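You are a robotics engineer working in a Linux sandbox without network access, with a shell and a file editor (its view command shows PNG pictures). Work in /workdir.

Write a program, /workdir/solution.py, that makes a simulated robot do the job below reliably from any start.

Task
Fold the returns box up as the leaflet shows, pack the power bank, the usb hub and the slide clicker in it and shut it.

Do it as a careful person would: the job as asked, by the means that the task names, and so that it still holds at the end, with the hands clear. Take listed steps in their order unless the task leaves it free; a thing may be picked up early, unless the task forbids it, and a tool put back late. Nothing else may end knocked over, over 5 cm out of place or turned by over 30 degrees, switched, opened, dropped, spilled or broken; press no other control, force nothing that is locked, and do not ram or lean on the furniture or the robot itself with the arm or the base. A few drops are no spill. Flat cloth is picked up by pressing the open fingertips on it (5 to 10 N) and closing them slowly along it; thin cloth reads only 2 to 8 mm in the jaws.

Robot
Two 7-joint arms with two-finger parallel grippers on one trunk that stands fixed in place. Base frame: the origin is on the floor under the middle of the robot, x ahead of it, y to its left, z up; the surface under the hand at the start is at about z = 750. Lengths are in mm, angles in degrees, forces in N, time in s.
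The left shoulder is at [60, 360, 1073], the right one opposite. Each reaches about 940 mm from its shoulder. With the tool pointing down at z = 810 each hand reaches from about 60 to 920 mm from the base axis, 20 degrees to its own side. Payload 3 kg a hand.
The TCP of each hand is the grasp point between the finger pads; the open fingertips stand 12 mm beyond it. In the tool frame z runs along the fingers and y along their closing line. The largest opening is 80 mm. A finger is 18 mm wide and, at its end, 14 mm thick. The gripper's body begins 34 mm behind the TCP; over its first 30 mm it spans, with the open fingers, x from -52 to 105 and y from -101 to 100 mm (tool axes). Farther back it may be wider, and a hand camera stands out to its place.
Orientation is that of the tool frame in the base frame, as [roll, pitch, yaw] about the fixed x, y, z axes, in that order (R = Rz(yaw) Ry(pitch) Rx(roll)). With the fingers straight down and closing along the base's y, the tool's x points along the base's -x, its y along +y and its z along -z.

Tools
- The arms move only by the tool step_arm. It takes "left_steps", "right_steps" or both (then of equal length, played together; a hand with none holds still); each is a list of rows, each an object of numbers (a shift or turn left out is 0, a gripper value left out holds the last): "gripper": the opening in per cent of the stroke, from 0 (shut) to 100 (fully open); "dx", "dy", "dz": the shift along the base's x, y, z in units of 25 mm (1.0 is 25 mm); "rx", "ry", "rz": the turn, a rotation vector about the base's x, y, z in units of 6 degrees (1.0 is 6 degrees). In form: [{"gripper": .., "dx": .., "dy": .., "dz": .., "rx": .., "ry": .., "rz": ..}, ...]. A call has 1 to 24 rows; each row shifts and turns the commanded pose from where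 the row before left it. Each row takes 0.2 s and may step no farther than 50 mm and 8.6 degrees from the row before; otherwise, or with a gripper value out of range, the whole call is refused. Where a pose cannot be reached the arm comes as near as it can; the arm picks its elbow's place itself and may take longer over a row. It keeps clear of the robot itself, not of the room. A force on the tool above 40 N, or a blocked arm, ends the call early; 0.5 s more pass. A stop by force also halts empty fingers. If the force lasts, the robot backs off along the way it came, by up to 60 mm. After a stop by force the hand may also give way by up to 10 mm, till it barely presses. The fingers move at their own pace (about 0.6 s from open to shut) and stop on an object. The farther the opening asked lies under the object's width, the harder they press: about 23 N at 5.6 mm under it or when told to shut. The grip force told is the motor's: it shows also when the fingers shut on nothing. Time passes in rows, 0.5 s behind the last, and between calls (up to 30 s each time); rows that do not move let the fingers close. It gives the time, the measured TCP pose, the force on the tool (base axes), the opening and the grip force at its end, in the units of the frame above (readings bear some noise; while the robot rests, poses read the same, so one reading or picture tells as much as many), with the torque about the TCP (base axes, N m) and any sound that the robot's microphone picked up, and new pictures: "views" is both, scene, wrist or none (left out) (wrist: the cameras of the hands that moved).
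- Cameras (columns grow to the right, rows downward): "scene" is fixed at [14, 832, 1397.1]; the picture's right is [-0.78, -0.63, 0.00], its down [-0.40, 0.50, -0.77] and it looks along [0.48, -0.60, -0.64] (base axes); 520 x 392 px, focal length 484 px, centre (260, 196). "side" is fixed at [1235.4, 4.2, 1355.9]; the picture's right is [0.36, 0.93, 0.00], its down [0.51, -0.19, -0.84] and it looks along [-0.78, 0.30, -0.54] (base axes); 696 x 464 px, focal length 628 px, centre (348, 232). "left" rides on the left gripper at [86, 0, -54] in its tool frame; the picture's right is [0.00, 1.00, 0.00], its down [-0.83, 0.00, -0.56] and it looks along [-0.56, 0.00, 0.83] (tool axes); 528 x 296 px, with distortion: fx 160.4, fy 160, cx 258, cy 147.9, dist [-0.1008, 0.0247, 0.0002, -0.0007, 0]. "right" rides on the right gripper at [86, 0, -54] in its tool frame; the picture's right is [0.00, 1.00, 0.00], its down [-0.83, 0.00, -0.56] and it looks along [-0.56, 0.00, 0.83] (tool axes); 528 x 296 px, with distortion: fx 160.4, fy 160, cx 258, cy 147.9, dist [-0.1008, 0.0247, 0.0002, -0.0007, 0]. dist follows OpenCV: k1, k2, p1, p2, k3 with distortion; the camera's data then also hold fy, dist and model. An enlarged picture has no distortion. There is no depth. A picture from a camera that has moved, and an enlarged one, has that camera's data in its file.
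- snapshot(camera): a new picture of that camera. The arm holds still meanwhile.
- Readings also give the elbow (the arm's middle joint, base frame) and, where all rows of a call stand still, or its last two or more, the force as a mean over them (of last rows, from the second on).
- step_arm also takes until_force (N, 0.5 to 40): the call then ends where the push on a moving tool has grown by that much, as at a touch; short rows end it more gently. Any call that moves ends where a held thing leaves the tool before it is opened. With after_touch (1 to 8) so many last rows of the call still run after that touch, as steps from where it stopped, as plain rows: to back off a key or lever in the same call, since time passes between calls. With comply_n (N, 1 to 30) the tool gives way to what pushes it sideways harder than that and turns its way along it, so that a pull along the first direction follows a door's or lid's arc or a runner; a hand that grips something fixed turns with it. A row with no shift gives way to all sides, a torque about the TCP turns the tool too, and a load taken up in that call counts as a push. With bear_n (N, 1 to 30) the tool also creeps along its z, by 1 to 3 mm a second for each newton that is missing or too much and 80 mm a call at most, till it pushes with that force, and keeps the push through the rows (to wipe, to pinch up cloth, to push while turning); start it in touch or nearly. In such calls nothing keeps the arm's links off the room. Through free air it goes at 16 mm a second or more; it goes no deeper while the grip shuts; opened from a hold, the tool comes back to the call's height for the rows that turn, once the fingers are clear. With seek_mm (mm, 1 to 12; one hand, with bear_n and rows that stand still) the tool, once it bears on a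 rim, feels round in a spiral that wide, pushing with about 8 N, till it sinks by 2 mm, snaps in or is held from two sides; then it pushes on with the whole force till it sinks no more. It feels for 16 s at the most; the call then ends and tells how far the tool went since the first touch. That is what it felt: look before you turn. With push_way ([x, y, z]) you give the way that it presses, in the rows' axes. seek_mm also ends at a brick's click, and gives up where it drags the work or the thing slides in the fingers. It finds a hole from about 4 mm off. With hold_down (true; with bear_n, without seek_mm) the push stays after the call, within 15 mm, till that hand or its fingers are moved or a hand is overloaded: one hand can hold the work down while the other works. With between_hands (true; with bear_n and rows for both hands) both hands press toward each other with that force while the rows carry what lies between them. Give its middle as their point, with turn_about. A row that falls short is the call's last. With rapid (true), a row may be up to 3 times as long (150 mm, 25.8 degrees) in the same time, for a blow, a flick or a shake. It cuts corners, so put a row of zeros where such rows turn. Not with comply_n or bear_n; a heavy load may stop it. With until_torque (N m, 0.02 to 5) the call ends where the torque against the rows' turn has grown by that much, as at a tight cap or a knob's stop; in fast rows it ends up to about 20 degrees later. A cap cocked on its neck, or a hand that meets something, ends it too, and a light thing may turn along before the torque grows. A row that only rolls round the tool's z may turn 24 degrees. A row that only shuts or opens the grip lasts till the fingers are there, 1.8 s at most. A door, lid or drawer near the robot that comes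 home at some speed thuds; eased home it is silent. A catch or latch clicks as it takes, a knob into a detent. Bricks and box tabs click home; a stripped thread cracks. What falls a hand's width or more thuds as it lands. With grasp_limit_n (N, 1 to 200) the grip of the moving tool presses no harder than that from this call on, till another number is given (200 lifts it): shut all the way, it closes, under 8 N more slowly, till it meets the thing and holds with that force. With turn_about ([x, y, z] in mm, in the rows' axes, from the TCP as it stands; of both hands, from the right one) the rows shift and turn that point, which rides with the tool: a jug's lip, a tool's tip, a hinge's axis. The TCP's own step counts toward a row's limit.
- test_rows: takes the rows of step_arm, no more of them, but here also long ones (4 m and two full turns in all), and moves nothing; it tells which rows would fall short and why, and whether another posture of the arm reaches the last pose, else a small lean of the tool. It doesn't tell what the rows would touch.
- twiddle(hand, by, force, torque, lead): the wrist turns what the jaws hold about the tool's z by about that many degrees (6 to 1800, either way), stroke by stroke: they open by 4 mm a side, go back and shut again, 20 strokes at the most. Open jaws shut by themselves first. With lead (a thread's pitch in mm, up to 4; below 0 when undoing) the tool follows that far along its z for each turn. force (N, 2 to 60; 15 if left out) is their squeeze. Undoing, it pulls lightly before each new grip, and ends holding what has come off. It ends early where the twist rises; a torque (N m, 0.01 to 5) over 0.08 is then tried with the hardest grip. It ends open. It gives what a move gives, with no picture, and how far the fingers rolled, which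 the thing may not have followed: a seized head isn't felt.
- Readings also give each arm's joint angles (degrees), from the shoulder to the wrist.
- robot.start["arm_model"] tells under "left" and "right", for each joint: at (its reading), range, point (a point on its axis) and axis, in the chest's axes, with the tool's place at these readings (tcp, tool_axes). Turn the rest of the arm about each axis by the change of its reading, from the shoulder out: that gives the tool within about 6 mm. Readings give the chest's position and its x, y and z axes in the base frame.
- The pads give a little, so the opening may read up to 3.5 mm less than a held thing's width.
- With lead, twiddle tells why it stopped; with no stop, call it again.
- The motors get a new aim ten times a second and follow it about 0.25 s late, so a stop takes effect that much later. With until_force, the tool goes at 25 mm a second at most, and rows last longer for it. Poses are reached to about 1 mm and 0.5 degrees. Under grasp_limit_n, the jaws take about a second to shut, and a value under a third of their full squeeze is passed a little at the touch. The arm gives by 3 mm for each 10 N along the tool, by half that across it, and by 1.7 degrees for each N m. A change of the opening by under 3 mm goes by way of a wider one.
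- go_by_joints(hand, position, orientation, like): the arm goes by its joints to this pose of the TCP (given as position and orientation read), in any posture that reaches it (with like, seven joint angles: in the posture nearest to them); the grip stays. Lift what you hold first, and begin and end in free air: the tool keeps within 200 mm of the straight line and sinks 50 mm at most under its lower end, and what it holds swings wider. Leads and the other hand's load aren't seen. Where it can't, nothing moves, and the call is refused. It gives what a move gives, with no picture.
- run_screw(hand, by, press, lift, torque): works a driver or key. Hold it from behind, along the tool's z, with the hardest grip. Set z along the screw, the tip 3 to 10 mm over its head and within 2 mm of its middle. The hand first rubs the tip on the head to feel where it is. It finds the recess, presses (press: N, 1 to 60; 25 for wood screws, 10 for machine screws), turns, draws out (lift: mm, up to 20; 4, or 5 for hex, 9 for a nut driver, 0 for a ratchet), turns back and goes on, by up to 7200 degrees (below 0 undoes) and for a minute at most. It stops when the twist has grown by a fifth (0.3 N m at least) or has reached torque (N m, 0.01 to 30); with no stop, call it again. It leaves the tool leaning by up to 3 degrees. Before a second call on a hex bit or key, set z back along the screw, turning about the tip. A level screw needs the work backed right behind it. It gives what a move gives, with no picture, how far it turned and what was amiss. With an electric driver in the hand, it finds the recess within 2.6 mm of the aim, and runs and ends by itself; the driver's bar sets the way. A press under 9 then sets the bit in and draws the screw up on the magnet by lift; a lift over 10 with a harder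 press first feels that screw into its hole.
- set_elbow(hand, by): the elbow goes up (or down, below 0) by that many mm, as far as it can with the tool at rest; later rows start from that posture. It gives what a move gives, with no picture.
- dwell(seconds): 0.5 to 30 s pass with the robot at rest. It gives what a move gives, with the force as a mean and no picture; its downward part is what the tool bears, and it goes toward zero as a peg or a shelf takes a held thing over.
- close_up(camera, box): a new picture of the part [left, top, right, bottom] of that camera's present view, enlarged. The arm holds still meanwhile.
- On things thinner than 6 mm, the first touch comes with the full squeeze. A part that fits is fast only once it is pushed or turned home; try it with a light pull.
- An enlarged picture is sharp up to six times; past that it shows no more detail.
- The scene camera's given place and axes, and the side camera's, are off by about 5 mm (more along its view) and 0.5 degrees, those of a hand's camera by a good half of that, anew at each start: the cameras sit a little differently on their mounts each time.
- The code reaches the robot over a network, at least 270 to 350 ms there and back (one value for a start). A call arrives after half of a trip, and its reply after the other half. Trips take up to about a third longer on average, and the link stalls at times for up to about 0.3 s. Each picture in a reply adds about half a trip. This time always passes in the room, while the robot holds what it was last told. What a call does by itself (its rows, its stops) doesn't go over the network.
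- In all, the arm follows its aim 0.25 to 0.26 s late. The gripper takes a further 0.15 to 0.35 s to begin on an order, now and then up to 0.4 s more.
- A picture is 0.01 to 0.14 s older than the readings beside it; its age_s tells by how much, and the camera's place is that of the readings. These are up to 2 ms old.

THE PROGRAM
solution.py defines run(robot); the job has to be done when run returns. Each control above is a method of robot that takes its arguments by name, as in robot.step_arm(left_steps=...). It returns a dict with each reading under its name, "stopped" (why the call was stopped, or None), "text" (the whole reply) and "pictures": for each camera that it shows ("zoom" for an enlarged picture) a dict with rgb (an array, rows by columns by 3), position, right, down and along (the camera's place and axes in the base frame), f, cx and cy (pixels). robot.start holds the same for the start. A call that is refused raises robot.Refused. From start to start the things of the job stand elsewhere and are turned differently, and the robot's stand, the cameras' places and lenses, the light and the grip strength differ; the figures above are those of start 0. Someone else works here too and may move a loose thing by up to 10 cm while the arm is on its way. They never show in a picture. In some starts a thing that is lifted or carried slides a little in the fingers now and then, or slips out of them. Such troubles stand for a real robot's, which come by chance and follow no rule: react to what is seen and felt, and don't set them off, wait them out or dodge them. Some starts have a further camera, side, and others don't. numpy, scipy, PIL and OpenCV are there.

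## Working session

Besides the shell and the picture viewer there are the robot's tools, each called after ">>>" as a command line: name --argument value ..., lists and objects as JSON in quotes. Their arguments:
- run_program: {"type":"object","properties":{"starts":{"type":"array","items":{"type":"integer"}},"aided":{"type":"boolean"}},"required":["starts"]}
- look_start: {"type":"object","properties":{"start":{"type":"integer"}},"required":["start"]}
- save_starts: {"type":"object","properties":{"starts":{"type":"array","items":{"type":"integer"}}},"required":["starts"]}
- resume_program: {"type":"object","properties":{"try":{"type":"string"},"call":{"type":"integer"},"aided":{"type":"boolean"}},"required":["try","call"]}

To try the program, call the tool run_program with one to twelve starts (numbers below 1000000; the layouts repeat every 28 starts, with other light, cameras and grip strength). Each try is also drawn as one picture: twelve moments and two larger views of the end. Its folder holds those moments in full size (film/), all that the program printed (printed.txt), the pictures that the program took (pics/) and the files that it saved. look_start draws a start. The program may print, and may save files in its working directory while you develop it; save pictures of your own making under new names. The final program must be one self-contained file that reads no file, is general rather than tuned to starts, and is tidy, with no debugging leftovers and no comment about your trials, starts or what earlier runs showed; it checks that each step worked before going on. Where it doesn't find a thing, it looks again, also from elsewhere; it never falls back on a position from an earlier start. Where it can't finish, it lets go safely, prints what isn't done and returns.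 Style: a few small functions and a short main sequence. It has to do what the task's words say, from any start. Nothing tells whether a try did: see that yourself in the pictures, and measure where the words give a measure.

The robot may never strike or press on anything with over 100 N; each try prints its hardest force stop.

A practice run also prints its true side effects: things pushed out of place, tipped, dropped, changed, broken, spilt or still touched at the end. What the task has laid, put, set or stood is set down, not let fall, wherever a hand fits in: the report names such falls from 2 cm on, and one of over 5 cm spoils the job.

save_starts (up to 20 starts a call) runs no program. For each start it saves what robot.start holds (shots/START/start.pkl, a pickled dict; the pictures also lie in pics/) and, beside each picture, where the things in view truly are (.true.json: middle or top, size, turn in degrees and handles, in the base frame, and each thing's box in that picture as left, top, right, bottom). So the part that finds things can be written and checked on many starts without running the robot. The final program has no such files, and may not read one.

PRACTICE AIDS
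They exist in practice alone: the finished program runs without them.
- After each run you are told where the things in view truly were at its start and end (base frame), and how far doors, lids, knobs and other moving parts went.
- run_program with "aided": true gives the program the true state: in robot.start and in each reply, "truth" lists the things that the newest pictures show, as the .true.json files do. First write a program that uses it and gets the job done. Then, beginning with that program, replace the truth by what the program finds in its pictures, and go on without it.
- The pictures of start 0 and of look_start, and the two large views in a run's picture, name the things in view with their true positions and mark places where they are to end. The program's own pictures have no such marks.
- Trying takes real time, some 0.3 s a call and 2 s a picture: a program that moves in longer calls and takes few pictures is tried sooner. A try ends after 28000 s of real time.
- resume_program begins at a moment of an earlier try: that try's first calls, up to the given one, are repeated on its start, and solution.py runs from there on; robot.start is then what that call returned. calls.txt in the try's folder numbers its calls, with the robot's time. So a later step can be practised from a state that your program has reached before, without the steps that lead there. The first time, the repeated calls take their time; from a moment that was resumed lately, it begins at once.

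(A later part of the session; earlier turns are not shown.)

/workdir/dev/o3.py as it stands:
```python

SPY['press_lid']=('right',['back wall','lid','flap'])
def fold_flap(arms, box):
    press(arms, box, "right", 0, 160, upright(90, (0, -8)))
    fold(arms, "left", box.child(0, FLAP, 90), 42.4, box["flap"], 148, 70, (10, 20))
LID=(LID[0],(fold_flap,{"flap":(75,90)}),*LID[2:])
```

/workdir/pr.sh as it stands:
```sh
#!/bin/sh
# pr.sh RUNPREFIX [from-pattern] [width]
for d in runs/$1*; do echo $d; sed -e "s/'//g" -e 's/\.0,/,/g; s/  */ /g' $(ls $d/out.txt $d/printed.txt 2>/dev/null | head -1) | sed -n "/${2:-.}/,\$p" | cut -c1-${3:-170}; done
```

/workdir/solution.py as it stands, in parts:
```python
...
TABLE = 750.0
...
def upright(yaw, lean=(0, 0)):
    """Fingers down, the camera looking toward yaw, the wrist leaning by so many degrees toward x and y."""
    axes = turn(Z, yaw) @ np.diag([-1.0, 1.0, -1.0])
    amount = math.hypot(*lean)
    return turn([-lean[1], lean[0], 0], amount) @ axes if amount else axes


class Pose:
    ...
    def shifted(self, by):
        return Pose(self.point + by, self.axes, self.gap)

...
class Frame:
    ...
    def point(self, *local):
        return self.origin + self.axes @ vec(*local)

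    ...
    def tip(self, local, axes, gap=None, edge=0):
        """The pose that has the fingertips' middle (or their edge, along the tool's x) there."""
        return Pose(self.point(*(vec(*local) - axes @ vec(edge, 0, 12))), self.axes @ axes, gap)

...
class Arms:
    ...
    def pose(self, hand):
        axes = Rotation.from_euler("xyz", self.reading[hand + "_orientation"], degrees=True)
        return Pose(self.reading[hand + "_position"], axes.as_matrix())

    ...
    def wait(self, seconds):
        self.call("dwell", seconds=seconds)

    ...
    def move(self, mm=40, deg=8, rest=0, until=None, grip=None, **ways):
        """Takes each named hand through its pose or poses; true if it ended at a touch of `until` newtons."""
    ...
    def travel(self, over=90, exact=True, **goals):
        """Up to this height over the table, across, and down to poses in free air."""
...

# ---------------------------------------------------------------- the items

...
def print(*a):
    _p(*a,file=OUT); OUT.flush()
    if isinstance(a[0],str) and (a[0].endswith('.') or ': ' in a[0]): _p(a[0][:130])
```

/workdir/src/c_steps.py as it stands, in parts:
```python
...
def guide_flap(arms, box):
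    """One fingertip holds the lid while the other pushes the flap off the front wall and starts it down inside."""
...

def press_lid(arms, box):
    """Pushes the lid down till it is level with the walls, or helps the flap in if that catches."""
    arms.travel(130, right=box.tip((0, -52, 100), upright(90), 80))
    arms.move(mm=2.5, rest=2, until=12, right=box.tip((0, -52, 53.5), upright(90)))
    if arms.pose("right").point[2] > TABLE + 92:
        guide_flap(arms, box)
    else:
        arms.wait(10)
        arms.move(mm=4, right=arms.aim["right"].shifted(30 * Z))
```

>>> run_program --starts '[1006,1011]' --aided true

```text
start 1006: the program ran to its end; ended at 1326 s after 492 calls; force stops 0; side effects: none; picture: runs/069_start1006/film.png
truly, at the start (base frame, mm): returns box middle [570.0, 178.0, 751.0], turned 9.0 degrees; power bank middle [748.0, -195.0, 760.0], turned 5.0 degrees; returns box inside top [569.0, 180.0, 753.0], turned 9.0 degrees; usb hub middle [556.0, -276.0, 759.0], turned 86.0 degrees; slide clicker middle [556.0, -96.0, 760.0], turned 58.0 degrees; returns box right side middle [695.0, 198.0, 751.0], turned to 0.0 degrees (shut 90.0, open 0.0); returns box right back ear middle [679.0, 298.0, 751.0], turned to 0.0 degrees (shut 90.0, open 0.0); returns box back wall middle [554.0, 279.0, 751.0], turned to -0.0 degrees (shut 90.0, open 0.0); returns box right front ear middle [711.0, 97.0, 751.0], turned to -0.0 degrees (shut 90.0, open 0.0); returns box front wall middle [585.0, 77.0, 751.0], turned to -0.0 degrees (shut 90.0, open 0.0); returns box right lid wing middle [654.0, 396.0, 751.0], turned to 0.0 degrees (shut 90.0, open 0.0); returns box wall top middle [590.0, 49.0, 751.0], turned to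 -0.0 degrees (shut 90.0, open 0.0); returns box lid middle [539.0, 375.0, 751.0], turned to 0.0 degrees (shut 90.0, open 0.0); returns box left side middle [444.0, 159.0, 751.0], turned to 0.0 degrees (shut 90.0, open 0.0); returns box inner wall middle [594.0, 21.0, 751.0], turned to -0.0 degrees (shut 90.0, open 0.0); returns box left back ear middle [428.0, 260.0, 751.0], turned to 0.0 degrees (shut 90.0, open 0.0)
truly, at the end (base frame, mm): returns box middle [540.0, 1.0, 751.0], turned -90.0 degrees; power bank middle [545.0, 68.0, 763.0], turned -90.0 degrees; returns box inside top [542.0, 1.0, 753.0], turned -90.0 degrees; usb hub middle [547.0, 7.0, 762.0], turned 0.0 degrees; slide clicker middle [544.0, -52.0, 763.0], turned 90.0 degrees; returns box right lid wing middle [544.0, -97.0, 783.0], turned to 87.9 degrees (shut 90.0, open 0.0); returns box right side middle [540.0, -101.0, 777.0], turned to 89.7 degrees (shut 90.0, open 0.0); returns box right front ear middle [467.0, -72.0, 777.0], turned to 89.6 degrees (shut 90.0, open 0.0); returns box wall top middle [467.0, 1.0, 803.0], turned to 88.7 degrees (shut 90.0, open 0.0); returns box lid middle [547.0, 1.0, 802.0], turned to 92.0 degrees (shut 90.0, open 0.0); returns box right back ear middle [614.0, -72.0, 777.0], turned to 89.5 degrees (shut 90.0, open 0.0); returns box lid flap middle [475.0, 1.0, 781.0], turned to 89.5 degrees (shut 90.0, open 0.0); returns box inner wall middle [471.0, 1.0, 778.0], turned to 90.5 degrees (shut 90.0, open 0.0); returns box front wall middle [464.0, 1.0, 777.0], turned to 89.4 degrees (shut 90.0, open 0.0)
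truly, parts that move: returns box right side turns from 90 (shut) to 0 (open) degrees: 0 at the start, 0 to 149.7 on the way, 89.7 at the end; returns box right back ear turns from 90 (shut) to 0 (open) degrees: 0 at the start, -40.9 to 150.7 on the way, 89.5 at the end; returns box back wall turns from 90 (shut) to 0 (open) degrees: -0 at the start, -0.9 to 44.9 on the way, 44.7 at the end; returns box right front ear turns from 90 (shut) to 0 (open) degrees: -0 at the start, -41 to 151.1 on the way, 89.6 at the end; returns box front wall turns from 90 (shut) to 0 (open) degrees: -0 at the start, -4.1 to 90.5 on the way, 89.4 at the end; returns box right lid wing turns from 90 (shut) to 0 (open) degrees: 0 at the start, -0.1 to 101.2 on the way, 87.9 at the end; returns box wall top turns from 90 (shut) to 0 (open) degrees: -0 at the start, -0.1 to 97.4 on the way, 88.7 at the end; returns box lid turns from 90 (shut) to 0 (open) degrees: 0 at the start, -0.3 to 92 on the way, 92 at the end
The box is folded up, packed and shut.

start 1011: the program ran to its end; ended at 1402 s after 527 calls; force stops 0; side effects: none; picture: runs/069_start1011/film.png
truly, at the start (base frame, mm): returns box middle [518.0, 137.0, 751.0], turned -8.0 degrees; power bank middle [324.0, -186.0, 760.0], turned -174.0 degrees; returns box inside top [518.0, 139.0, 753.0], turned -8.0 degrees; usb hub middle [484.0, -183.0, 759.0], turned 43.0 degrees; slide clicker middle [394.0, -232.0, 760.0], turned -12.0 degrees; returns box back wall middle [533.0, 239.0, 751.0], turned to -0.0 degrees (shut 90.0, open 0.0); returns box front wall middle [503.0, 36.0, 751.0], turned to -0.0 degrees (shut 90.0, open 0.0); returns box right side middle [644.0, 119.0, 751.0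], turned to 0.0 degrees (shut 90.0, open 0.0); returns box left side middle [392.0, 156.0, 751.0], turned to 0.0 degrees (shut 90.0, open 0.0); returns box right back ear middle [658.0, 220.0, 751.0], turned to 0.0 degrees (shut 90.0, open 0.0); returns box left back ear middle [407.0, 257.0, 751.0], turned to 0.0 degrees (shut 90.0, open 0.0); returns box wall top middle [499.0, 8.0, 751.0], turned to -0.0 degrees (shut 90.0, open 0.0); returns box lid middle [547.0, 335.0, 751.0], turned to 0.0 degrees (shut 90.0, open 0.0); returns box right front ear middle [629.0, 17.0, 751.0], turned to -0.0 degrees (shut 90.0, open 0.0); returns box left front ear middle [377.0, 54.0, 751.0], turned to -0.0 degrees (shut 90.0, open 0.0); returns box inner wall middle [495.0, -20.0, 751.0], turned to -0.0 degrees (shut 90.0, open 0.0)
truly, at the end (base frame, mm): returns box middle [429.0, 2.0, 751.0], turned -90.0 degrees; power bank middle [429.0, 65.0, 763.0], turned 91.0 degrees; returns box inside top [430.0, 2.0, 753.0], turned -90.0 degrees; usb hub middle [431.0, 4.0, 762.0], turned 0.0 degrees; slide clicker middle [430.0, -51.0, 763.0], turned -89.0 degrees; returns box right lid wing middle [432.0, -96.0, 784.0], turned to 87.9 degrees (shut 90.0, open 0.0); returns box right side middle [429.0, -100.0, 777.0], turned to 89.7 degrees (shut 90.0, open 0.0); returns box right back ear middle [502.0, -71.0, 777.0], turned to 89.5 degrees (shut 90.0, open 0.0); returns box right front ear middle [355.0, -71.0, 777.0], turned to 89.6 degrees (shut 90.0, open 0.0); returns box lid middle [435.0, 2.0, 804.0], turned to 90.7 degrees (shut 90.0, open 0.0); returns box wall top middle [355.0, 2.0, 803.0], turned to 86.6 degrees (shut 90.0, open 0.0); returns box lid flap middle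 [363.0, 2.0, 784.0], turned to 89.1 degrees (shut 90.0, open 0.0); returns box back wall middle [506.0, 2.0, 777.0], turned to 88.3 degrees (shut 90.0, open 0.0); returns box inner wall middle [359.0, 2.0, 778.0], turned to 92.5 degrees (shut 90.0, open 0.0)
truly, parts that move: returns box back wall turns from 90 (shut) to 0 (open) degrees: -0 at the start, -0.9 to 88.9 on the way, 88.3 at the end; returns box front wall turns from 90 (shut) to 0 (open) degrees: -0 at the start, -2.3 to 90.5 on the way, 89.4 at the end; returns box right side turns from 90 (shut) to 0 (open) degrees: 0 at the start, 0 to 153.3 on the way, 89.7 at the end; returns box left side turns from 90 (shut) to 0 (open) degrees: 0 at the start, 0 to 152.1 on the way, 89.8 at the end; returns box right back ear turns from 90 (shut) to 0 (open) degrees: 0 at the start, -54.1 to 151.5 on the way, 89.5 at the end; returns box left back ear turns from 90 (shut) to 0 (open) degrees: 0 at the start, -50 to 150 on the way, 89.7 at the end; returns box wall top turns from 90 (shut) to 0 (open) degrees: -0 at the start, -0.2 to 97.6 on the way, 86.6 at the end; returns box lid turns from 90 (shut) to 0 (open) degrees: 0 at the start, -0.3 to 90.7 on the way, 90.7 at the end
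carry: stopped in row 9 (right hand): the held thing left the tool; the commanded pose is now the measured one
carry: stopped in row 9 (right hand): the held thing left the tool; the commanded pose is now the measured one
The box is folded up, packed and shut.
```

```bash
cd /workdir && ./pr.sh 069 raise_flap 190 | grep -v "hover\|carry"
```

```text
runs/069_start1006
raise_flap 311 892 [543.5 41.8] 2.1 err [0.5 1.8] flap:18/18 clk 2
fold_flap 328 959 [544.5 42.8] 2.1 err [0.5 1.8] flap:87/90 clk 2
raise_lid 348 1014 [545.4 42.2] 2.1 err [0.4 2.2] bw:15/-0 lid:6/-0 clk 2
crease_lid 365 1074 [545.8 42. ] 2.0 err [0.8 2. ] bw:39/20 lid:20/12 clk 2
packed 419 420.0 {power: [476, 44, 90.0], usb h: [540, 48, 90.0], slide: [600, 48, 90.0]} 3
slide_tray 431 1211 [537.6 1.6] -89.9 err [1.6 1.6] clk 2
tuck_lid 443 1243 [537.3 2.3] -90.2 err [0.3 1.3] bw:88/45 lid:74/74 nw:88/88 fw:88/88 clk 2
 445 tip [-51.9 97.9] gap 79.8 0.1 F [0.8 0.1] [44.7 74.5 89.4] [ 1.3 -0.3] 2
 447 tip [-52.2 100.6] gap 79.8 0.1 F [0.7 0.5] [44.7 74.5 89.4] [ 1.3 -0.3] 2
 449 tip [-51.6 96.3] gap 79.8 0.0 F [-0.2 1.5] [44.7 76.9 87.1] [ 1.3 -0.3] 2
 451 tip [-37.3 81.5] gap 79.8 0.0 F [0.3 0.2] [44.7 76.8 87.1] [ 1.3 -0.3] 2
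 453 tip [-37. 81.6] gap 79.8 0.1 F [-0.2 0.3] [44.7 76.8 87.1] [ 1.3 -0.3] 2
 455 tip [-37.1 71.8] gap 79.8 0.1 F [-0.8 0.4] [44.7 76.8 87.1] [ 1.3 -0.3] 2
 457 tip [-36.5 71.4] gap 79.8 0.1 F [-1.6 4.4] [44.7 76.9 87. ] [ 1.3 -0.3] 2
 459 tip [-36. 71.] gap 79.8 0.0 F [-1.6 8.6] [44.7 77. 87. ] [ 1.3 -0.3] 2
 461 tip [-34.3 71.3] gap 75.0 0.7 F [-0.7 7. ] [44.7 76.7 87.3] [ 1.3 -0.3] 2
 463 tip [-32.4 69.8] gap 69.7 0.1 F [-0.1 2.6] [44.7 77.8 93.2] [ 1.3 -1.3] 2
 465 tip [-30. 69.6] gap 65.0 0.4 F [-0. 2.9] [ 44.7 78.7 100.2] [ 1.3 -0.3] 2
 467 tip [-28.1 69.4] gap 61.1 1.3 F [0.5 1.3] [ 44.7 78.3 107.6] [1.3 1.7] 2
 469 tip [-27.3 64.9] gap 60.9 0.4 F [-1.7 2.8] [ 44.7 82.2 107.4] [1.3 2.7] 2
 471 tip [-27.2 62.6] gap 71.7 0.2 F [-0.3 -0.4] [44.7 82.6 93.1] [1.3 2.7] 2
 473 tip [-26.6 107. ] gap 71.7 0.1 F [-0.1 -0.4] [44.7 82.5 92.6] [1.3 2.7] 2
press_lid 478 1291 [540.7 2.4] -90.0 err [0.7 1.4] bw:88/45 lid:81/82 clk 2
 480 tip [-50.9 99.9] gap 79.6 0.1 F [0.8 1.2] [44.7 82.5 92.6] [ 1.4 -0.7] 2
 482 tip [-52. 100.5] gap 79.6 0.1 F [ 0.8 -0.1] [44.7 82.5 92.6] [ 1.4 -0.7] 2
 484 tip [-53.1 54.2] gap 79.6 0.2 F [-0.9 2. ] [44.7 91.8 89.5] [ 1.4 -0.7] 2
 487 tip [-53. 83.9] gap 79.6 0.0 F [ 0.1 -1.5] [44.7 92. 89.5] [ 1.4 -0.7] 2
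press_lid 492 1325 [540.7 2.3] -89.8 err [0.7 1.3] bw:88/45 lid:90/92 clk 2
The box is folded up, packed and shut.
runs/069_start1011
raise_flap 311 891 [453.4 28.3] -3.0 err [1.4 1.3] flap:17/17 clk 2
fold_flap 328 959 [453.6 27.5] -3.0 err [0.6 1.5] flap:84/87 clk 2
raise_lid 347 1013 [453.7 27.1] -2.9 err [0.7 1.1] bw:16/-0 lid:6/-0 clk 2
crease_lid 364 1074 [454.3 27. ] -2.7 err [1.3 1. ] bw:41/21 lid:18/12 clk 2
packed 377 276.0 {power: [480, -332, 90.0], usb h: [570, -330, 90.0], slide: [380, -330, 90.0]} 0
find 382 276.0 {power: [448, -232, 90.0], usb h: [570, -330, 90.0], slide: [380, -330, 90.0]} 
packed 412 276.0 {power: [404, 32, 90.0], usb h: [571, -329, 90.0], slide: [380, -330, 90.0]} 1
find 417 276.0 {power: [404, 32, 90.0], usb h: [528, -248, 90.0], slide: [380, -330, 90.0]} 
packed 454 276.0 {power: [392, 32, 90.0], usb h: [452, 28, 90.0], slide: [508, 24, 90.0]} 3
slide_tray 466 1285 [423.1 2.2] -89.9 err [2.1 1.2] clk 2
tuck_lid 478 1318 [422.6 2.2] -89.7 err [0.6 1.2] bw:90/89 lid:71/71 nw:88/88 fw:88/88 clk 2
 480 tip [-51.4 100.4] gap 79.4 0.1 F [-1.5 1.4] [88.9 72.1 86.7] [ 1.2 -0.6] 2
 482 tip [-52.1 100.5] gap 79.4 0.1 F [-0.2 0.4] [88.9 72.1 86.7] [ 1.2 -0.6] 2
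 484 tip [-51.1 95.6] gap 79.4 0.1 F [-0.2 1.7] [88.9 77.2 82.6] [ 1.2 -0.6] 2
 486 tip [-38.6 79.4] gap 79.7 0.1 F [ 0.4 -0.4] [88.9 77.1 82.6] [ 1.2 -0.6] 2
 488 tip [-37.6 81.5] gap 79.7 0.0 F [0.1 1.1] [88.9 77.1 82.6] [ 1.2 -0.6] 2
 490 tip [-36.2 71.3] gap 79.7 0.1 F [0.3 0. ] [88.9 77.2 82.6] [ 1.2 -0.6] 2
 492 tip [-36.2 70.4] gap 79.8 1.1 F [0.5 6.6] [88.9 77.2 82.4] [ 1.2 -0.6] 2
 494 tip [-36.2 70.1] gap 79.8 0.8 F [1.6 8.6] [88.9 77.3 81.9] [ 1.2 -0.6] 2
 496 tip [-34.9 70.7] gap 76.5 4.6 F [-2.3 9. ] [88.9 77.2 82.5] [ 0.2 -1.6] 2
 498 tip [-32.2 71.8] gap 71.3 2.2 F [-4.1 12.6] [88.9 76.9 89.7] [ 0.2 -0.6] 2
 500 tip [-30.3 68.4] gap 65.4 1.0 F [-2.3 3. ] [88.9 79.9 97.5] [0.2 0.4] 2
 502 tip [-27.9 69.1] gap 61.5 0.8 F [0.7 0.6] [ 88.9 79.2 101.6] [-0.8 3.4] 2
 504 tip [-27. 64.] gap 61.4 0.5 F [-1.8 3.2] [ 88.9 83. 100.1] [0.3 5.4] 2
 506 tip [-26.8 63.1] gap 72.5 0.0 F [-0. 0.3] [88.9 83.1 92.5] [0.3 5.4] 2
 508 tip [-28.2 106.9] gap 72.5 0.1 F [ 0.1 -0.5] [88.9 83.1 92.5] [0.3 5.4] 2
press_lid 513 1366 [429.9 2.7] -89.6 err [1.9 0.7] lid:80/83 clk 2
 515 tip [-55.2 98.9] gap 79.9 0.1 F [ 1. -0.2] [86.7 83.1 92.5] [ 0.7 -1.9] 2
 517 tip [-49.7 100.3] gap 79.9 0.1 F [0. 0.5] [86.7 83.1 92.5] [ 0.7 -1.9] 2
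 519 tip [-48.5 56.8] gap 79.9 0.0 F [-0.1 1.1] [86.7 90.6 89.1] [ 0.7 -0.9] 2
 522 tip [-49. 86.4] gap 79.9 0.1 F [-0.1 0.5] [86.7 90.7 89.1] [ 0.7 -0.9] 2
press_lid 527 1400 [429.4 2.6] -89.7 err [0.4 0.6] lid:90/91 clk 2
The box is folded up, packed and shut.
```

```bash
cd /workdir && python3 - <<'E'
p='src/c_steps.py'; s=open(p).read()
a=s.index('def press_lid'); b=s.index('# ---------------------------------------------------------------- the items') if '# ---------------------------------------------------------------- the items' in s else len(s)
print(repr(s[a:b]))
new='''def push_lid(arms, box):
    """Pushes the lid down; false if its flap comes to stand on the front wall."""
    arms.travel(130, right=box.tip((0, -52, 100), upright(90), 80))
    arms.move(mm=2.5, rest=2, until=12, right=box.tip((0, -52, 53.5), upright(90)))
    return arms.pose("right").point[2] < TABLE + 92


def press_lid(arms, box):
    """Brings the lid level with the walls and holds it there to set the creases."""
    if not push_lid(arms, box):
        guide_flap(arms, box)
        push_lid(arms, box)
    arms.wait(10)
    arms.move(mm=4, right=arms.aim["right"].shifted(30 * Z))


'''
open(p,'w').write(s[:a]+new+s[b:])
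E
./mk.sh src/*.py && diff solution_067.py solution.py; rm -rf src_070; cp -r src src_070; cp solution.py solution_070.py
```

```text
'def press_lid(arms, box):\n    """Pushes the lid down till it is level with the walls, or helps the flap in if that catches."""\n    arms.travel(130, right=box.tip((0, -52, 100), upright(90), 80))\n    arms.move(mm=2.5, rest=2, until=12, right=box.tip((0, -52, 53.5), upright(90)))\n    if arms.pose("right").point[2] > TABLE + 92:\n        guide_flap(arms, box)\n    else:\n        arms.wait(10)\n        arms.move(mm=4, right=arms.aim["right"].shifted(30 * Z))\n'
631,632c631,633
<     arms.travel(**{hand: box.touch((u, v, level + 7), axes, gap, -Z)})
<     arms.move(mm=1.5, rest=2, **{hand: box.touch((u, v, level - 4), axes, gap, -Z)})
---
>     on = box.touch((u, v, level), axes, gap, -Z)
>     arms.travel(**{hand: on.shifted(7 * Z)})
>     arms.move(mm=1.5, rest=2, **{hand: on.shifted(-4 * Z)})
633a635,636
>     if arms.pose(hand).point[2] < on.point[2] - 5:
>         raise Trouble("the fingertips missed the card")
905c908
<     fold(arms, "left", box.child(0, FLAP, 90), 42.4, box["flap"], 163, 70, (10, 20))
---
>     fold(arms, "left", box.child(0, FLAP, 90), 42.4, box["flap"], 165, 70, (10, 20))
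911c914
<     press(arms, box, "right", 0, -74, upright(90, (0, -40)), force=16, level=54)
---
>     press(arms, box, "right", 0, -75, upright(90, (0, -40)), force=16, level=54)
968,969c971,986
< def press_lid(arms, box):
<     """Pushes the lid down till it is level with the walls."""
---
> def guide_flap(arms, box):
>     """One fingertip holds the lid while the other pushes the flap off the front wall and starts it down inside."""
>     inward = box.axes @ vec(0, *cos_sin(9))
>     arms.travel(110, right=box.tip((0, -37, 81), upright(180, (0, -9)), 80))
>     arms.move(mm=1.5, until=4, right=arms.aim["right"].shifted(-18 * Z))
>     arms.bear("right", 10)
>     for gap in (75, 70, 65, 61):
>         with suppress(Slip):
>             arms.move(mm=1.5, rest=1, right=arms.aim["right"].shifted(2.3 * inward).opened(gap))
>     with suppress(Slip):
>         arms.move(mm=1, rest=1, until=10, right=arms.aim["right"].shifted(-6 * Z))
>     arms.let_go("right", 72)
> 
> 
> def push_lid(arms, box):
>     """Pushes the lid down; false if its flap comes to stand on the front wall."""
971a989,996
>     return arms.pose("right").point[2] < TABLE + 92
> 
> 
> def press_lid(arms, box):
>     """Brings the lid level with the walls and holds it there to set the creases."""
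>     if not push_lid(arms, box):
>         guide_flap(arms, box)
>         push_lid(arms, box)
973a999,1000
> 
> 
```

>>> run_program --starts '[1012,1013,1014,1015,1016,1017,1018,1019,1020,1021,1022,1023]' --aided false

```text
start 1012: the program ran to its end; ended at 1296 s after 466 calls; force stops 0; side effects: none; picture: runs/070_start1012/film.png
truly, at the start (base frame, mm): returns box middle [618.0, 61.0, 751.0], turned 24.0 degrees; power bank middle [510.0, -282.0, 760.0], turned -46.0 degrees; returns box inside top [617.0, 63.0, 753.0], turned 24.0 degrees; usb hub middle [641.0, -220.0, 759.0], turned -70.0 degrees; slide clicker middle [742.0, -223.0, 760.0], turned -49.0 degrees; returns box back wall middle [577.0, 155.0, 751.0], turned to -0.0 degrees (shut 90.0, open 0.0); returns box right side middle [735.0, 112.0, 751.0], turned to 0.0 degrees (shut 90.0, open 0.0); returns box right back ear middle [694.0, 205.0, 751.0], turned to 0.0 degrees (shut 90.0, open 0.0); returns box left side middle [502.0, 10.0, 751.0], turned to 0.0 degrees (shut 90.0, open 0.0); returns box left back ear middle [461.0, 103.0, 751.0], turned to 0.0 degrees (shut 90.0, open 0.0); returns box front wall middle [659.0, -33.0, 751.0], turned to -0.0 degrees (shut 90.0, open 0.0); returns box lid middle [538.0, 244.0, 751.0], turned to -0.0 degrees (shut 90.0, open 0.0); returns box wall top middle [671.0, -59.0, 751.0], turned to -0.0 degrees (shut 90.0, open 0.0); returns box right lid wing middle [643.0, 293.0, 751.0], turned to 0.0 degrees (shut 90.0, open 0.0); returns box right front ear middle [776.0, 18.0, 751.0], turned to -0.0 degrees (shut 90.0, open 0.0); returns box left lid wing middle [430.0, 200.0, 751.0], turned to 0.0 degrees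 (shut 90.0, open 0.0)
truly, at the end (base frame, mm): returns box middle [542.0, 3.0, 751.0], turned -90.0 degrees; power bank middle [548.0, 68.0, 763.0], turned -90.0 degrees; returns box inside top [544.0, 3.0, 753.0], turned -90.0 degrees; usb hub middle [549.0, 9.0, 762.0], turned 180.0 degrees; slide clicker middle [548.0, -48.0, 763.0], turned -90.0 degrees; returns box right lid wing middle [545.0, -94.0, 784.0], turned to 87.8 degrees (shut 90.0, open 0.0); returns box right side middle [543.0, -98.0, 777.0], turned to 89.2 degrees (shut 90.0, open 0.0); returns box right front ear middle [469.0, -69.0, 777.0], turned to 89.6 degrees (shut 90.0, open 0.0); returns box wall top middle [469.0, 3.0, 803.0], turned to 85.5 degrees (shut 90.0, open 0.0); returns box lid middle [548.0, 3.0, 803.0], turned to 90.9 degrees (shut 90.0, open 0.0); returns box right back ear middle [616.0, -70.0, 777.0], turned to 89.7 degrees (shut 90.0, open 0.0); returns box lid flap middle [482.0, 3.0, 783.0], turned to 103.3 degrees (shut 90.0, open 0.0); returns box inner wall middle [472.0, 3.0, 778.0], turned to 93.6 degrees (shut 90.0, open 0.0); returns box front wall middle [465.0, 3.0, 777.0], turned to 89.5 degrees (shut 90.0, open 0.0)
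truly, parts that move: returns box back wall turns from 90 (shut) to 0 (open) degrees: -0 at the start, -0.4 to 45.3 on the way, 44.4 at the end; returns box right side turns from 90 (shut) to 0 (open) degrees: 0 at the start, 0 to 148.7 on the way, 89.2 at the end; returns box right back ear turns from 90 (shut) to 0 (open) degrees: 0 at the start, -36.5 to 151.2 on the way, 89.7 at the end; returns box left side turns from 90 (shut) to 0 (open) degrees: 0 at the start, 0 to 153.6 on the way, 89.8 at the end; returns box left back ear turns from 90 (shut) to 0 (open) degrees: 0 at the start, -55.2 to 151.2 on the way, 89.4 at the end; returns box front wall turns from 90 (shut) to 0 (open) degrees: -0 at the start, -1.4 to 90.5 on the way, 89.5 at the end; returns box lid turns from 90 (shut) to 0 (open) degrees: -0 at the start, -0.2 to 90.9 on the way, 90.9 at the end; returns box wall top turns from 90 (shut) to 0 (open) degrees: -0 at the start, -0.1 to 97.8 on the way, 85.5 at the end
The box is folded up, packed and shut.

start 1013: the program ran to its end; ended at 1254 s after 461 calls; force stops 0; side effects: none; picture: runs/070_start1013/film.png
truly, at the start (base frame, mm): returns box middle [496.0, 156.0, 751.0], turned -24.0 degrees; power bank middle [696.0, -86.0, 760.0], turned 152.0 degrees; returns box inside top [497.0, 157.0, 753.0], turned -24.0 degrees; usb hub middle [595.0, -101.0, 759.0], turned 83.0 degrees; slide clicker middle [754.0, -217.0, 760.0], turned -44.0 degrees; returns box back wall middle [537.0, 249.0, 751.0], turned to -0.0 degrees (shut 90.0, open 0.0); returns box left back ear middle [421.0, 300.0, 751.0], turned to 0.0 degrees (shut 90.0, open 0.0); returns box lid middle [576.0, 338.0, 751.0], turned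 to 0.0 degrees (shut 90.0, open 0.0); returns box right back ear middle [653.0, 198.0, 751.0], turned to 0.0 degrees (shut 90.0, open 0.0); returns box left side middle [380.0, 207.0, 751.0], turned to 0.0 degrees (shut 90.0, open 0.0); returns box right side middle [612.0, 104.0, 751.0], turned to 0.0 degrees (shut 90.0, open 0.0); returns box front wall middle [455.0, 62.0, 751.0], turned to -0.0 degrees (shut 90.0, open 0.0); returns box left lid wing middle [471.0, 388.0, 751.0], turned to 0.0 degrees (shut 90.0, open 0.0); returns box right lid wing middle [684.0, 294.0, 751.0], turned to 0.0 degrees (shut 90.0, open 0.0); returns box right front ear middle [571.0, 11.0, 751.0], turned to -0.0 degrees (shut 90.0, open 0.0); returns box wall top middle [443.0, 36.0, 751.0], turned to -0.0 degrees (shut 90.0, open 0.0)
truly, at the end (base frame, mm): returns box middle [442.0, 2.0, 751.0], turned -91.0 degrees; power bank middle [443.0, 70.0, 763.0], turned 89.0 degrees; returns box inside top [443.0, 2.0, 753.0], turned -91.0 degrees; usb hub middle [447.0, 10.0, 762.0], turned -1.0 degrees; slide clicker middle [442.0, -52.0, 763.0], turned -91.0 degrees; returns box right lid wing middle [441.0, -96.0, 783.0], turned to 88.0 degrees (shut 90.0, open 0.0); returns box right side middle [440.0, -100.0, 777.0], turned to 89.9 degrees (shut 90.0, open 0.0); returns box right back ear middle [514.0, -72.0, 777.0], turned to 90.0 degrees (shut 90.0, open 0.0); returns box right front ear middle [367.0, -70.0, 777.0], turned to 89.6 degrees (shut 90.0, open 0.0); returns box lid middle [446.0, 2.0, 803.0], turned to 89.3 degrees (shut 90.0, open 0.0); returns box wall top middle [368.0, 3.0, 803.0], turned to 86.0 degrees (shut 90.0, open 0.0); returns box lid flap middle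 [380.0, 3.0, 782.0], turned to 103.3 degrees (shut 90.0, open 0.0)
truly, parts that move: returns box back wall turns from 90 (shut) to 0 (open) degrees: -0 at the start, -1.4 to 90.2 on the way, 90.2 at the end; returns box left back ear turns from 90 (shut) to 0 (open) degrees: 0 at the start, -46.6 to 151.5 on the way, 90 at the end; returns box lid turns from 90 (shut) to 0 (open) degrees: 0 at the start, -0.5 to 89.3 on the way, 89.3 at the end; returns box right back ear turns from 90 (shut) to 0 (open) degrees: 0 at the start, -51.7 to 150.2 on the way, 90 at the end; returns box left side turns from 90 (shut) to 0 (open) degrees: 0 at the start, 0 to 151.2 on the way, 89.5 at the end; returns box right side turns from 90 (shut) to 0 (open) degrees: 0 at the start, 0 to 152.6 on the way, 89.9 at the end; returns box front wall turns from 90 (shut) to 0 (open) degrees: -0 at the start, -2.1 to 90.5 on the way, 89.4 at the end; returns box left lid wing turns from 90 (shut) to 0 (open) degrees: 0 at the start, 0 to 99.5 on the way, 87.9 at the end
The box is folded up, packed and shut.

start 1014: the program ran to its end; ended at 1326 s after 472 calls; force stops 0; side effects: none; picture: runs/070_start1014/film.png
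truly, at the start (base frame, mm): returns box middle [576.0, 181.0, 751.0], turned -21.0 degrees; power bank middle [845.0, -191.0, 760.0], turned -126.0 degrees; returns box inside top [576.0, 182.0, 753.0], turned -21.0 degrees; usb hub middle [501.0, -98.0, 759.0], turned -65.0 degrees; slide clicker middle [694.0, -152.0, 760.0], turned -65.0 degrees; returns box back wall middle [613.0, 276.0, 751.0], turned to -0.0 degrees (shut 90.0, open 0.0); returns box right back ear middle [731.0, 230.0, 751.0], turned to 0.0 degrees (shut 90.0, open 0.0); returns box right side middle [694.0, 135.0, 751.0], turned to 0.0 degrees (shut 90.0, open 0.0); returns box lid middle [648.0, 367.0, 751.0], turned to 0.0 degrees (shut 90.0, open 0.0); returns box front wall middle [539.0, 85.0, 751.0], turned to -0.0 degrees (shut 90.0, open 0.0); returns box right lid wing middle [758.0, 327.0, 751.0], turned to 0.0 degrees (shut 90.0, open 0.0); returns box left back ear middle [494.0, 322.0, 751.0], turned to 0.0 degrees (shut 90.0, open 0.0); returns box right front ear middle [657.0, 39.0, 751.0], turned to -0.0 degrees (shut 90.0, open 0.0); returns box left side middle [457.0, 227.0, 751.0], turned to 0.0 degrees (shut 90.0, open 0.0); returns box wall top middle [528.0, 59.0, 751.0], turned to -0.0 degrees (shut 90.0, open 0.0); returns box left lid wing middle [540.0, 412.0, 751.0], turned to 0.0 degrees (shut 90.0, open 0.0)
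truly, at the end (base frame, mm): returns box middle [545.0, 1.0, 751.0], turned -90.0 degrees; power bank middle [551.0, 63.0, 763.0], turned 90.0 degrees; returns box inside top [547.0, 1.0, 753.0], turned -90.0 degrees; usb hub middle [545.0, 4.0, 762.0], turned -180.0 degrees; slide clicker middle [549.0, -52.0, 763.0], turned -90.0 degrees; returns box right lid wing middle [549.0, -96.0, 785.0], turned to 87.9 degrees (shut 90.0, open 0.0); returns box right side middle [546.0, -100.0, 777.0], turned to 89.8 degrees (shut 90.0, open 0.0); returns box right front ear middle [473.0, -72.0, 777.0], turned to 89.6 degrees (shut 90.0, open 0.0); returns box wall top middle [472.0, 1.0, 803.0], turned to 85.8 degrees (shut 90.0, open 0.0); returns box lid middle [552.0, 1.0, 804.0], turned to 90.5 degrees (shut 90.0, open 0.0); returns box right back ear middle [619.0, -71.0, 777.0], turned to 89.5 degrees (shut 90.0, open 0.0); returns box lid flap middle [485.0, 1.0, 785.0], turned to 103.3 degrees (shut 90.0, open 0.0); returns box inner wall middle [476.0, 1.0, 778.0], turned to 93.4 degrees (shut 90.0, open 0.0); returns box front wall middle [469.0, 1.0, 777.0], turned to 89.5 degrees (shut 90.0, open 0.0)
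truly, parts that move: returns box back wall turns from 90 (shut) to 0 (open) degrees: -0 at the start, -1.7 to 45.1 on the way, 44.5 at the end; returns box right back ear turns from 90 (shut) to 0 (open) degrees: 0 at the start, -42.7 to 150.6 on the way, 89.5 at the end; returns box right side turns from 90 (shut) to 0 (open) degrees: 0 at the start, 0 to 150.2 on the way, 89.8 at the end; returns box lid turns from 90 (shut) to 0 (open) degrees: 0 at the start, -0.3 to 90.5 on the way, 90.5 at the end; returns box front wall turns from 90 (shut) to 0 (open) degrees: -0 at the start, -2.8 to 90.5 on the way, 89.5 at the end; returns box right lid wing turns from 90 (shut) to 0 (open) degrees: 0 at the start, -0.1 to 104.1 on the way, 87.9 at the end; returns box left back ear turns from 90 (shut) to 0 (open) degrees: 0 at the start, -51.8 to 151.7 on the way, 89.6 at the end; returns box right front ear turns from 90 (shut) to 0 (open) degrees: -0 at the start, -42.7 to 151.2 on the way, 89.6 at the end
carry: stopped in row 11 (right hand): the held thing left the tool; the commanded pose is now the measured one
The box is folded up, packed and shut.

start 1015: the program ran to its end; ended at 1347 s after 483 calls; force stops 0; side effects: none; picture: runs/070_start1015/film.png
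truly, at the start (base frame, mm): returns box middle [705.0, 333.0, 751.0], turned -4.0 degrees; power bank middle [700.0, 49.0, 760.0], turned 137.0 degrees; returns box inside top [705.0, 335.0, 753.0], turned -4.0 degrees; usb hub middle [683.0, -108.0, 759.0], turned 33.0 degrees; slide clicker middle [798.0, -98.0, 760.0], turned 151.0 degrees; returns box left side middle [578.0, 343.0, 751.0], turned to 0.0 degrees (shut 90.0, open 0.0); returns box left front ear middle [570.0, 241.0, 751.0], turned to -0.0 degrees (shut 90.0, open 0.0); returns box left back ear middle [586.0, 444.0, 751.0], turned to 0.0 degrees (shut 90.0, open 0.0); returns box front wall middle [697.0, 231.0, 751.0], turned to -0.0 degrees (shut 90.0, open 0.0); returns box back wall middle [713.0, 435.0, 751.0], turned to -0.0 degrees (shut 90.0, open 0.0); returns box wall top middle [695.0, 202.0, 751.0], turned to -0.0 degrees (shut 90.0, open 0.0); returns box left lid wing middle [604.0, 544.0, 751.0], turned to 0.0 degrees (shut 90.0, open 0.0); returns box inner wall middle [692.0, 174.0, 751.0], turned to -0.0 degrees (shut 90.0, open 0.0); returns box lid middle [720.0, 532.0, 751.0], turned to 0.0 degrees (shut 90.0, open 0.0); returns box right side middle [831.0, 323.0, 751.0], turned to 0.0 degrees (shut 90.0, open 0.0); returns box right front ear middle [823.0, 221.0, 751.0], turned to -0.0 degrees (shut 90.0, open 0.0)
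truly, at the end (base frame, mm): returns box middle [594.0, 3.0, 751.0], turned -91.0 degrees; power bank middle [598.0, 66.0, 763.0], turned 88.0 degrees; returns box inside top [596.0, 3.0, 753.0], turned -91.0 degrees; usb hub middle [597.0, 6.0, 762.0], turned -1.0 degrees; slide clicker middle [598.0, -51.0, 763.0], turned 90.0 degrees; returns box right lid wing middle [597.0, -95.0, 783.0], turned to 87.8 degrees (shut 90.0, open 0.0); returns box right front ear middle [520.0, -69.0, 777.0], turned to 89.6 degrees (shut 90.0, open 0.0); returns box right side middle [593.0, -99.0, 777.0], turned to 89.2 degrees (shut 90.0, open 0.0); returns box wall top middle [521.0, 3.0, 803.0], turned to 86.2 degrees (shut 90.0, open 0.0); returns box lid middle [601.0, 3.0, 803.0], turned to 92.1 degrees (shut 90.0, open 0.0)
truly, parts that move: returns box left side turns from 90 (shut) to 0 (open) degrees: 0 at the start, 0 to 148.8 on the way, 90 at the end; returns box left front ear turns from 90 (shut) to 0 (open) degrees: -0 at the start, -37.3 to 150.4 on the way, 89.6 at the end; returns box left back ear turns from 90 (shut) to 0 (open) degrees: 0 at the start, -37.3 to 151.1 on the way, 89.4 at the end; returns box front wall turns from 90 (shut) to 0 (open) degrees: -0 at the start, -1.4 to 90.5 on the way, 89.4 at the end; returns box back wall turns from 90 (shut) to 0 (open) degrees: -0 at the start, -0.8 to 45.4 on the way, 43.6 at the end; returns box wall top turns from 90 (shut) to 0 (open) degrees: -0 at the start, -7.5 to 98.2 on the way, 86.2 at the end; returns box left lid wing turns from 90 (shut) to 0 (open) degrees: 0 at the start, 0 to 102.4 on the way, 88 at the end; returns box inner wall turns from 90 (shut) to 0 (open) degrees: -0 at the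 start, -10.5 to 109.7 on the way, 93 at the end
The box is folded up, packed and shut.

start 1016: the program ran to its end; ended at 1362 s after 500 calls; force stops 0; side effects: none; picture: runs/070_start1016/film.png
truly, at the start (base frame, mm): returns box middle [704.0, 194.0, 751.0], turned -1.0 degrees; power bank middle [482.0, -118.0, 760.0], turned 20.0 degrees; returns box inside top [704.0, 196.0, 753.0], turned -1.0 degrees; usb hub middle [605.0, -81.0, 759.0], turned -60.0 degrees; slide clicker middle [799.0, -72.0, 760.0], turned 72.0 degrees; returns box left back ear middle [579.0, 298.0, 751.0], turned to 0.0 degrees (shut 90.0, open 0.0); returns box left side middle [577.0, 196.0, 751.0], turned to 0.0 degrees (shut 90.0, open 0.0); returns box back wall middle [706.0, 297.0, 751.0], turned to -0.0 degrees (shut 90.0, open 0.0); returns box inner wall middle [702.0, 35.0, 751.0], turned to -0.0 degrees (shut 90.0, open 0.0); returns box left lid wing middle [591.0, 398.0, 751.0], turned to 0.0 degrees (shut 90.0, open 0.0); returns box left front ear middle [576.0, 94.0, 751.0], turned to -0.0 degrees (shut 90.0, open 0.0); returns box wall top middle [702.0, 63.0, 751.0], turned to -0.0 degrees (shut 90.0, open 0.0); returns box lid middle [707.0, 393.0, 751.0], turned to 0.0 degrees (shut 90.0, open 0.0); returns box front wall middle [703.0, 92.0, 751.0], turned to -0.0 degrees (shut 90.0, open 0.0); returns box right back ear middle [833.0, 294.0, 751.0], turned to 0.0 degrees (shut 90.0, open 0.0); returns box right side middle [832.0, 192.0, 751.0], turned to 0.0 degrees (shut 90.0, open 0.0)
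truly, at the end (base frame, mm): returns box middle [528.0, 39.0, 751.0], turned 0.0 degrees; power bank middle [521.0, -273.0, 760.0], turned 0.0 degrees; returns box inside top [528.0, 40.0, 753.0], turned 0.0 degrees; usb hub middle [586.0, -327.0, 759.0], turned -96.0 degrees; slide clicker middle [659.0, -328.0, 760.0], turned -180.0 degrees; returns box wall top middle [528.0, -35.0, 803.0], turned to 85.6 degrees (shut 90.0, open 0.0); returns box front wall middle [528.0, -38.0, 777.0], turned to 89.4 degrees (shut 90.0, open 0.0); returns box inner wall middle [528.0, -31.0, 778.0], turned to 93.5 degrees (shut 90.0, open 0.0); returns box right front ear middle [600.0, -35.0, 777.0], turned to 89.6 degrees (shut 90.0, open 0.0); returns box left front ear middle [456.0, -34.0, 777.0], turned to 89.6 degrees (shut 90.0, open 0.0); returns box lid flap middle [529.0, 204.0, 917.0], turned to 103.6 degrees (shut 90.0, open 0.0); returns box right side middle [630.0, 38.0, 777.0], turned to 89.8 degrees (shut 90.0, open 0.0); returns box left side middle [427.0, 39.0, 777.0], turned to 89.6 degrees (shut 90.0, open 0.0); returns box left lid wing middle [423.0, 175.0, 861.0], turned to 63.3 degrees (shut 90.0, open 0.0); returns box right lid wing middle [636.0, 175.0, 861.0], turned to 60.0 degrees (shut 90.0, open 0.0); returns box lid middle [529.0, 188.0, 849.0], turned to 13.6 degrees (shut 90.0, open 0.0)
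truly, parts that move: returns box left back ear turns from 90 (shut) to 0 (open) degrees: 0 at the start, -56.1 to 151.1 on the way, 90 at the end; returns box left side turns from 90 (shut) to 0 (open) degrees: 0 at the start, 0 to 153.9 on the way, 89.6 at the end; returns box back wall turns from 90 (shut) to 0 (open) degrees: -0 at the start, -1.5 to 45.5 on the way, 45.5 at the end; returns box inner wall turns from 90 (shut) to 0 (open) degrees: -0 at the start, -0 to 111.4 on the way, 93.5 at the end; returns box left lid wing turns from 90 (shut) to 0 (open) degrees: 0 at the start, 0 to 108.3 on the way, 63.3 at the end; returns box left front ear turns from 90 (shut) to 0 (open) degrees: -0 at the start, -56.2 to 151.7 on the way, 89.6 at the end; returns box wall top turns from 90 (shut) to 0 (open) degrees: -0 at the start, -0.2 to 97.4 on the way, 85.6 at the end; returns box lid turns from 90 (shut) to 0 (open) degrees: 0 at the start, -0.3 to 29.5 on the way, 13.6 at the end
carry: the fingers met something beside the power bank
carry: the fingers met something beside the power bank
carry: the fingers met something beside the power bank
carry: the fingers met something beside the power bank
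carry: the fingers met something beside the power bank
carry: the fingers met something beside the power bank
pack: the power bank could not be moved
Not done: the box is not packed, not shut.

start 1017: the program ran to its end; ended at 1269 s after 463 calls; force stops 0; side effects: none; picture: runs/070_start1017/film.png
truly, at the start (base frame, mm): returns box middle [448.0, 176.0, 751.0], turned 24.0 degrees; power bank middle [367.0, -133.0, 760.0], turned 86.0 degrees; returns box inside top [447.0, 177.0, 753.0], turned 24.0 degrees; usb hub middle [468.0, -219.0, 759.0], turned -77.0 degrees; slide clicker middle [584.0, -98.0, 760.0], turned -168.0 degrees; returns box right side middle [564.0, 228.0, 751.0], turned to 0.0 degrees (shut 90.0, open 0.0); returns box right front ear middle [606.0, 135.0, 751.0], turned to -0.0 degrees (shut 90.0, open 0.0); returns box right back ear middle [521.0, 321.0, 751.0], turned to 0.0 degrees (shut 90.0, open 0.0); leaflet middle [912.0, 184.0, 883.0], turned -90.0 degrees; returns box right lid wing middle [470.0, 408.0, 751.0], turned to 0.0 degrees (shut 90.0, open 0.0); returns box front wall middle [490.0, 83.0, 751.0], turned to -0.0 degrees (shut 90.0, open 0.0); returns box back wall middle [406.0, 269.0, 751.0], turned to -0.0 degrees (shut 90.0, open 0.0); returns box wall top middle [502.0, 56.0, 751.0], turned to -0.0 degrees (shut 90.0, open 0.0); returns box inner wall middle [514.0, 31.0, 751.0], turned to -0.0 degrees (shut 90.0, open 0.0); returns box lid middle [365.0, 357.0, 751.0], turned to -0.0 degrees (shut 90.0, open 0.0); returns box left side middle [332.0, 123.0, 751.0], turned to 0.0 degrees (shut 90.0, open 0.0)
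truly, at the end (base frame, mm): returns box middle [424.0, 3.0, 751.0], turned -90.0 degrees; power bank middle [426.0, 65.0, 763.0], turned 90.0 degrees; returns box inside top [426.0, 3.0, 753.0], turned -90.0 degrees; usb hub middle [427.0, 9.0, 762.0], turned -180.0 degrees; slide clicker middle [428.0, -48.0, 763.0], turned 90.0 degrees; returns box right lid wing middle [426.0, -95.0, 783.0], turned to 87.8 degrees (shut 90.0, open 0.0); returns box right side middle [424.0, -99.0, 777.0], turned to 89.2 degrees (shut 90.0, open 0.0); returns box right back ear middle [497.0, -70.0, 777.0], turned to 90.3 degrees (shut 90.0, open 0.0); returns box right front ear middle [351.0, -70.0, 777.0], turned to 89.6 degrees (shut 90.0, open 0.0); returns box lid middle [429.0, 3.0, 802.0], turned to 90.7 degrees (shut 90.0, open 0.0); returns box wall top middle [350.0, 3.0, 803.0], turned to 86.3 degrees (shut 90.0, open 0.0); returns box lid flap middle [363.0, 3.0, 782.0], turned to 103.3 degrees (shut 90.0, open 0.0); returns box back wall middle [501.0, 3.0, 777.0], turned to 89.3 degrees (shut 90.0, open 0.0)
truly, parts that move: returns box right side turns from 90 (shut) to 0 (open) degrees: 0 at the start, 0 to 148.3 on the way, 89.2 at the end; returns box right front ear turns from 90 (shut) to 0 (open) degrees: -0 at the start, -34.7 to 151.4 on the way, 89.6 at the end; returns box right back ear turns from 90 (shut) to 0 (open) degrees: 0 at the start, -34.7 to 150.5 on the way, 90.3 at the end; returns box right lid wing turns from 90 (shut) to 0 (open) degrees: 0 at the start, -0.1 to 99.3 on the way, 87.8 at the end; returns box front wall turns from 90 (shut) to 0 (open) degrees: -0 at the start, -1.8 to 90.5 on the way, 89.4 at the end; returns box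 back wall turns from 90 (shut) to 0 (open) degrees: -0 at the start, -0.6 to 89.3 on the way, 89.3 at the end; returns box wall top turns from 90 (shut) to 0 (open) degrees: -0 at the start, -0.1 to 98.2 on the way, 86.3 at the end; returns box inner wall turns from 90 (shut) to 0 (open) degrees: -0 at the start, -0 to 109.7 on the way, 92.9 at the end
The box is folded up, packed and shut.

start 1018: the program ran to its end; ended at 1342 s after 492 calls; force stops 0; side effects: none; picture: runs/070_start1018/film.png
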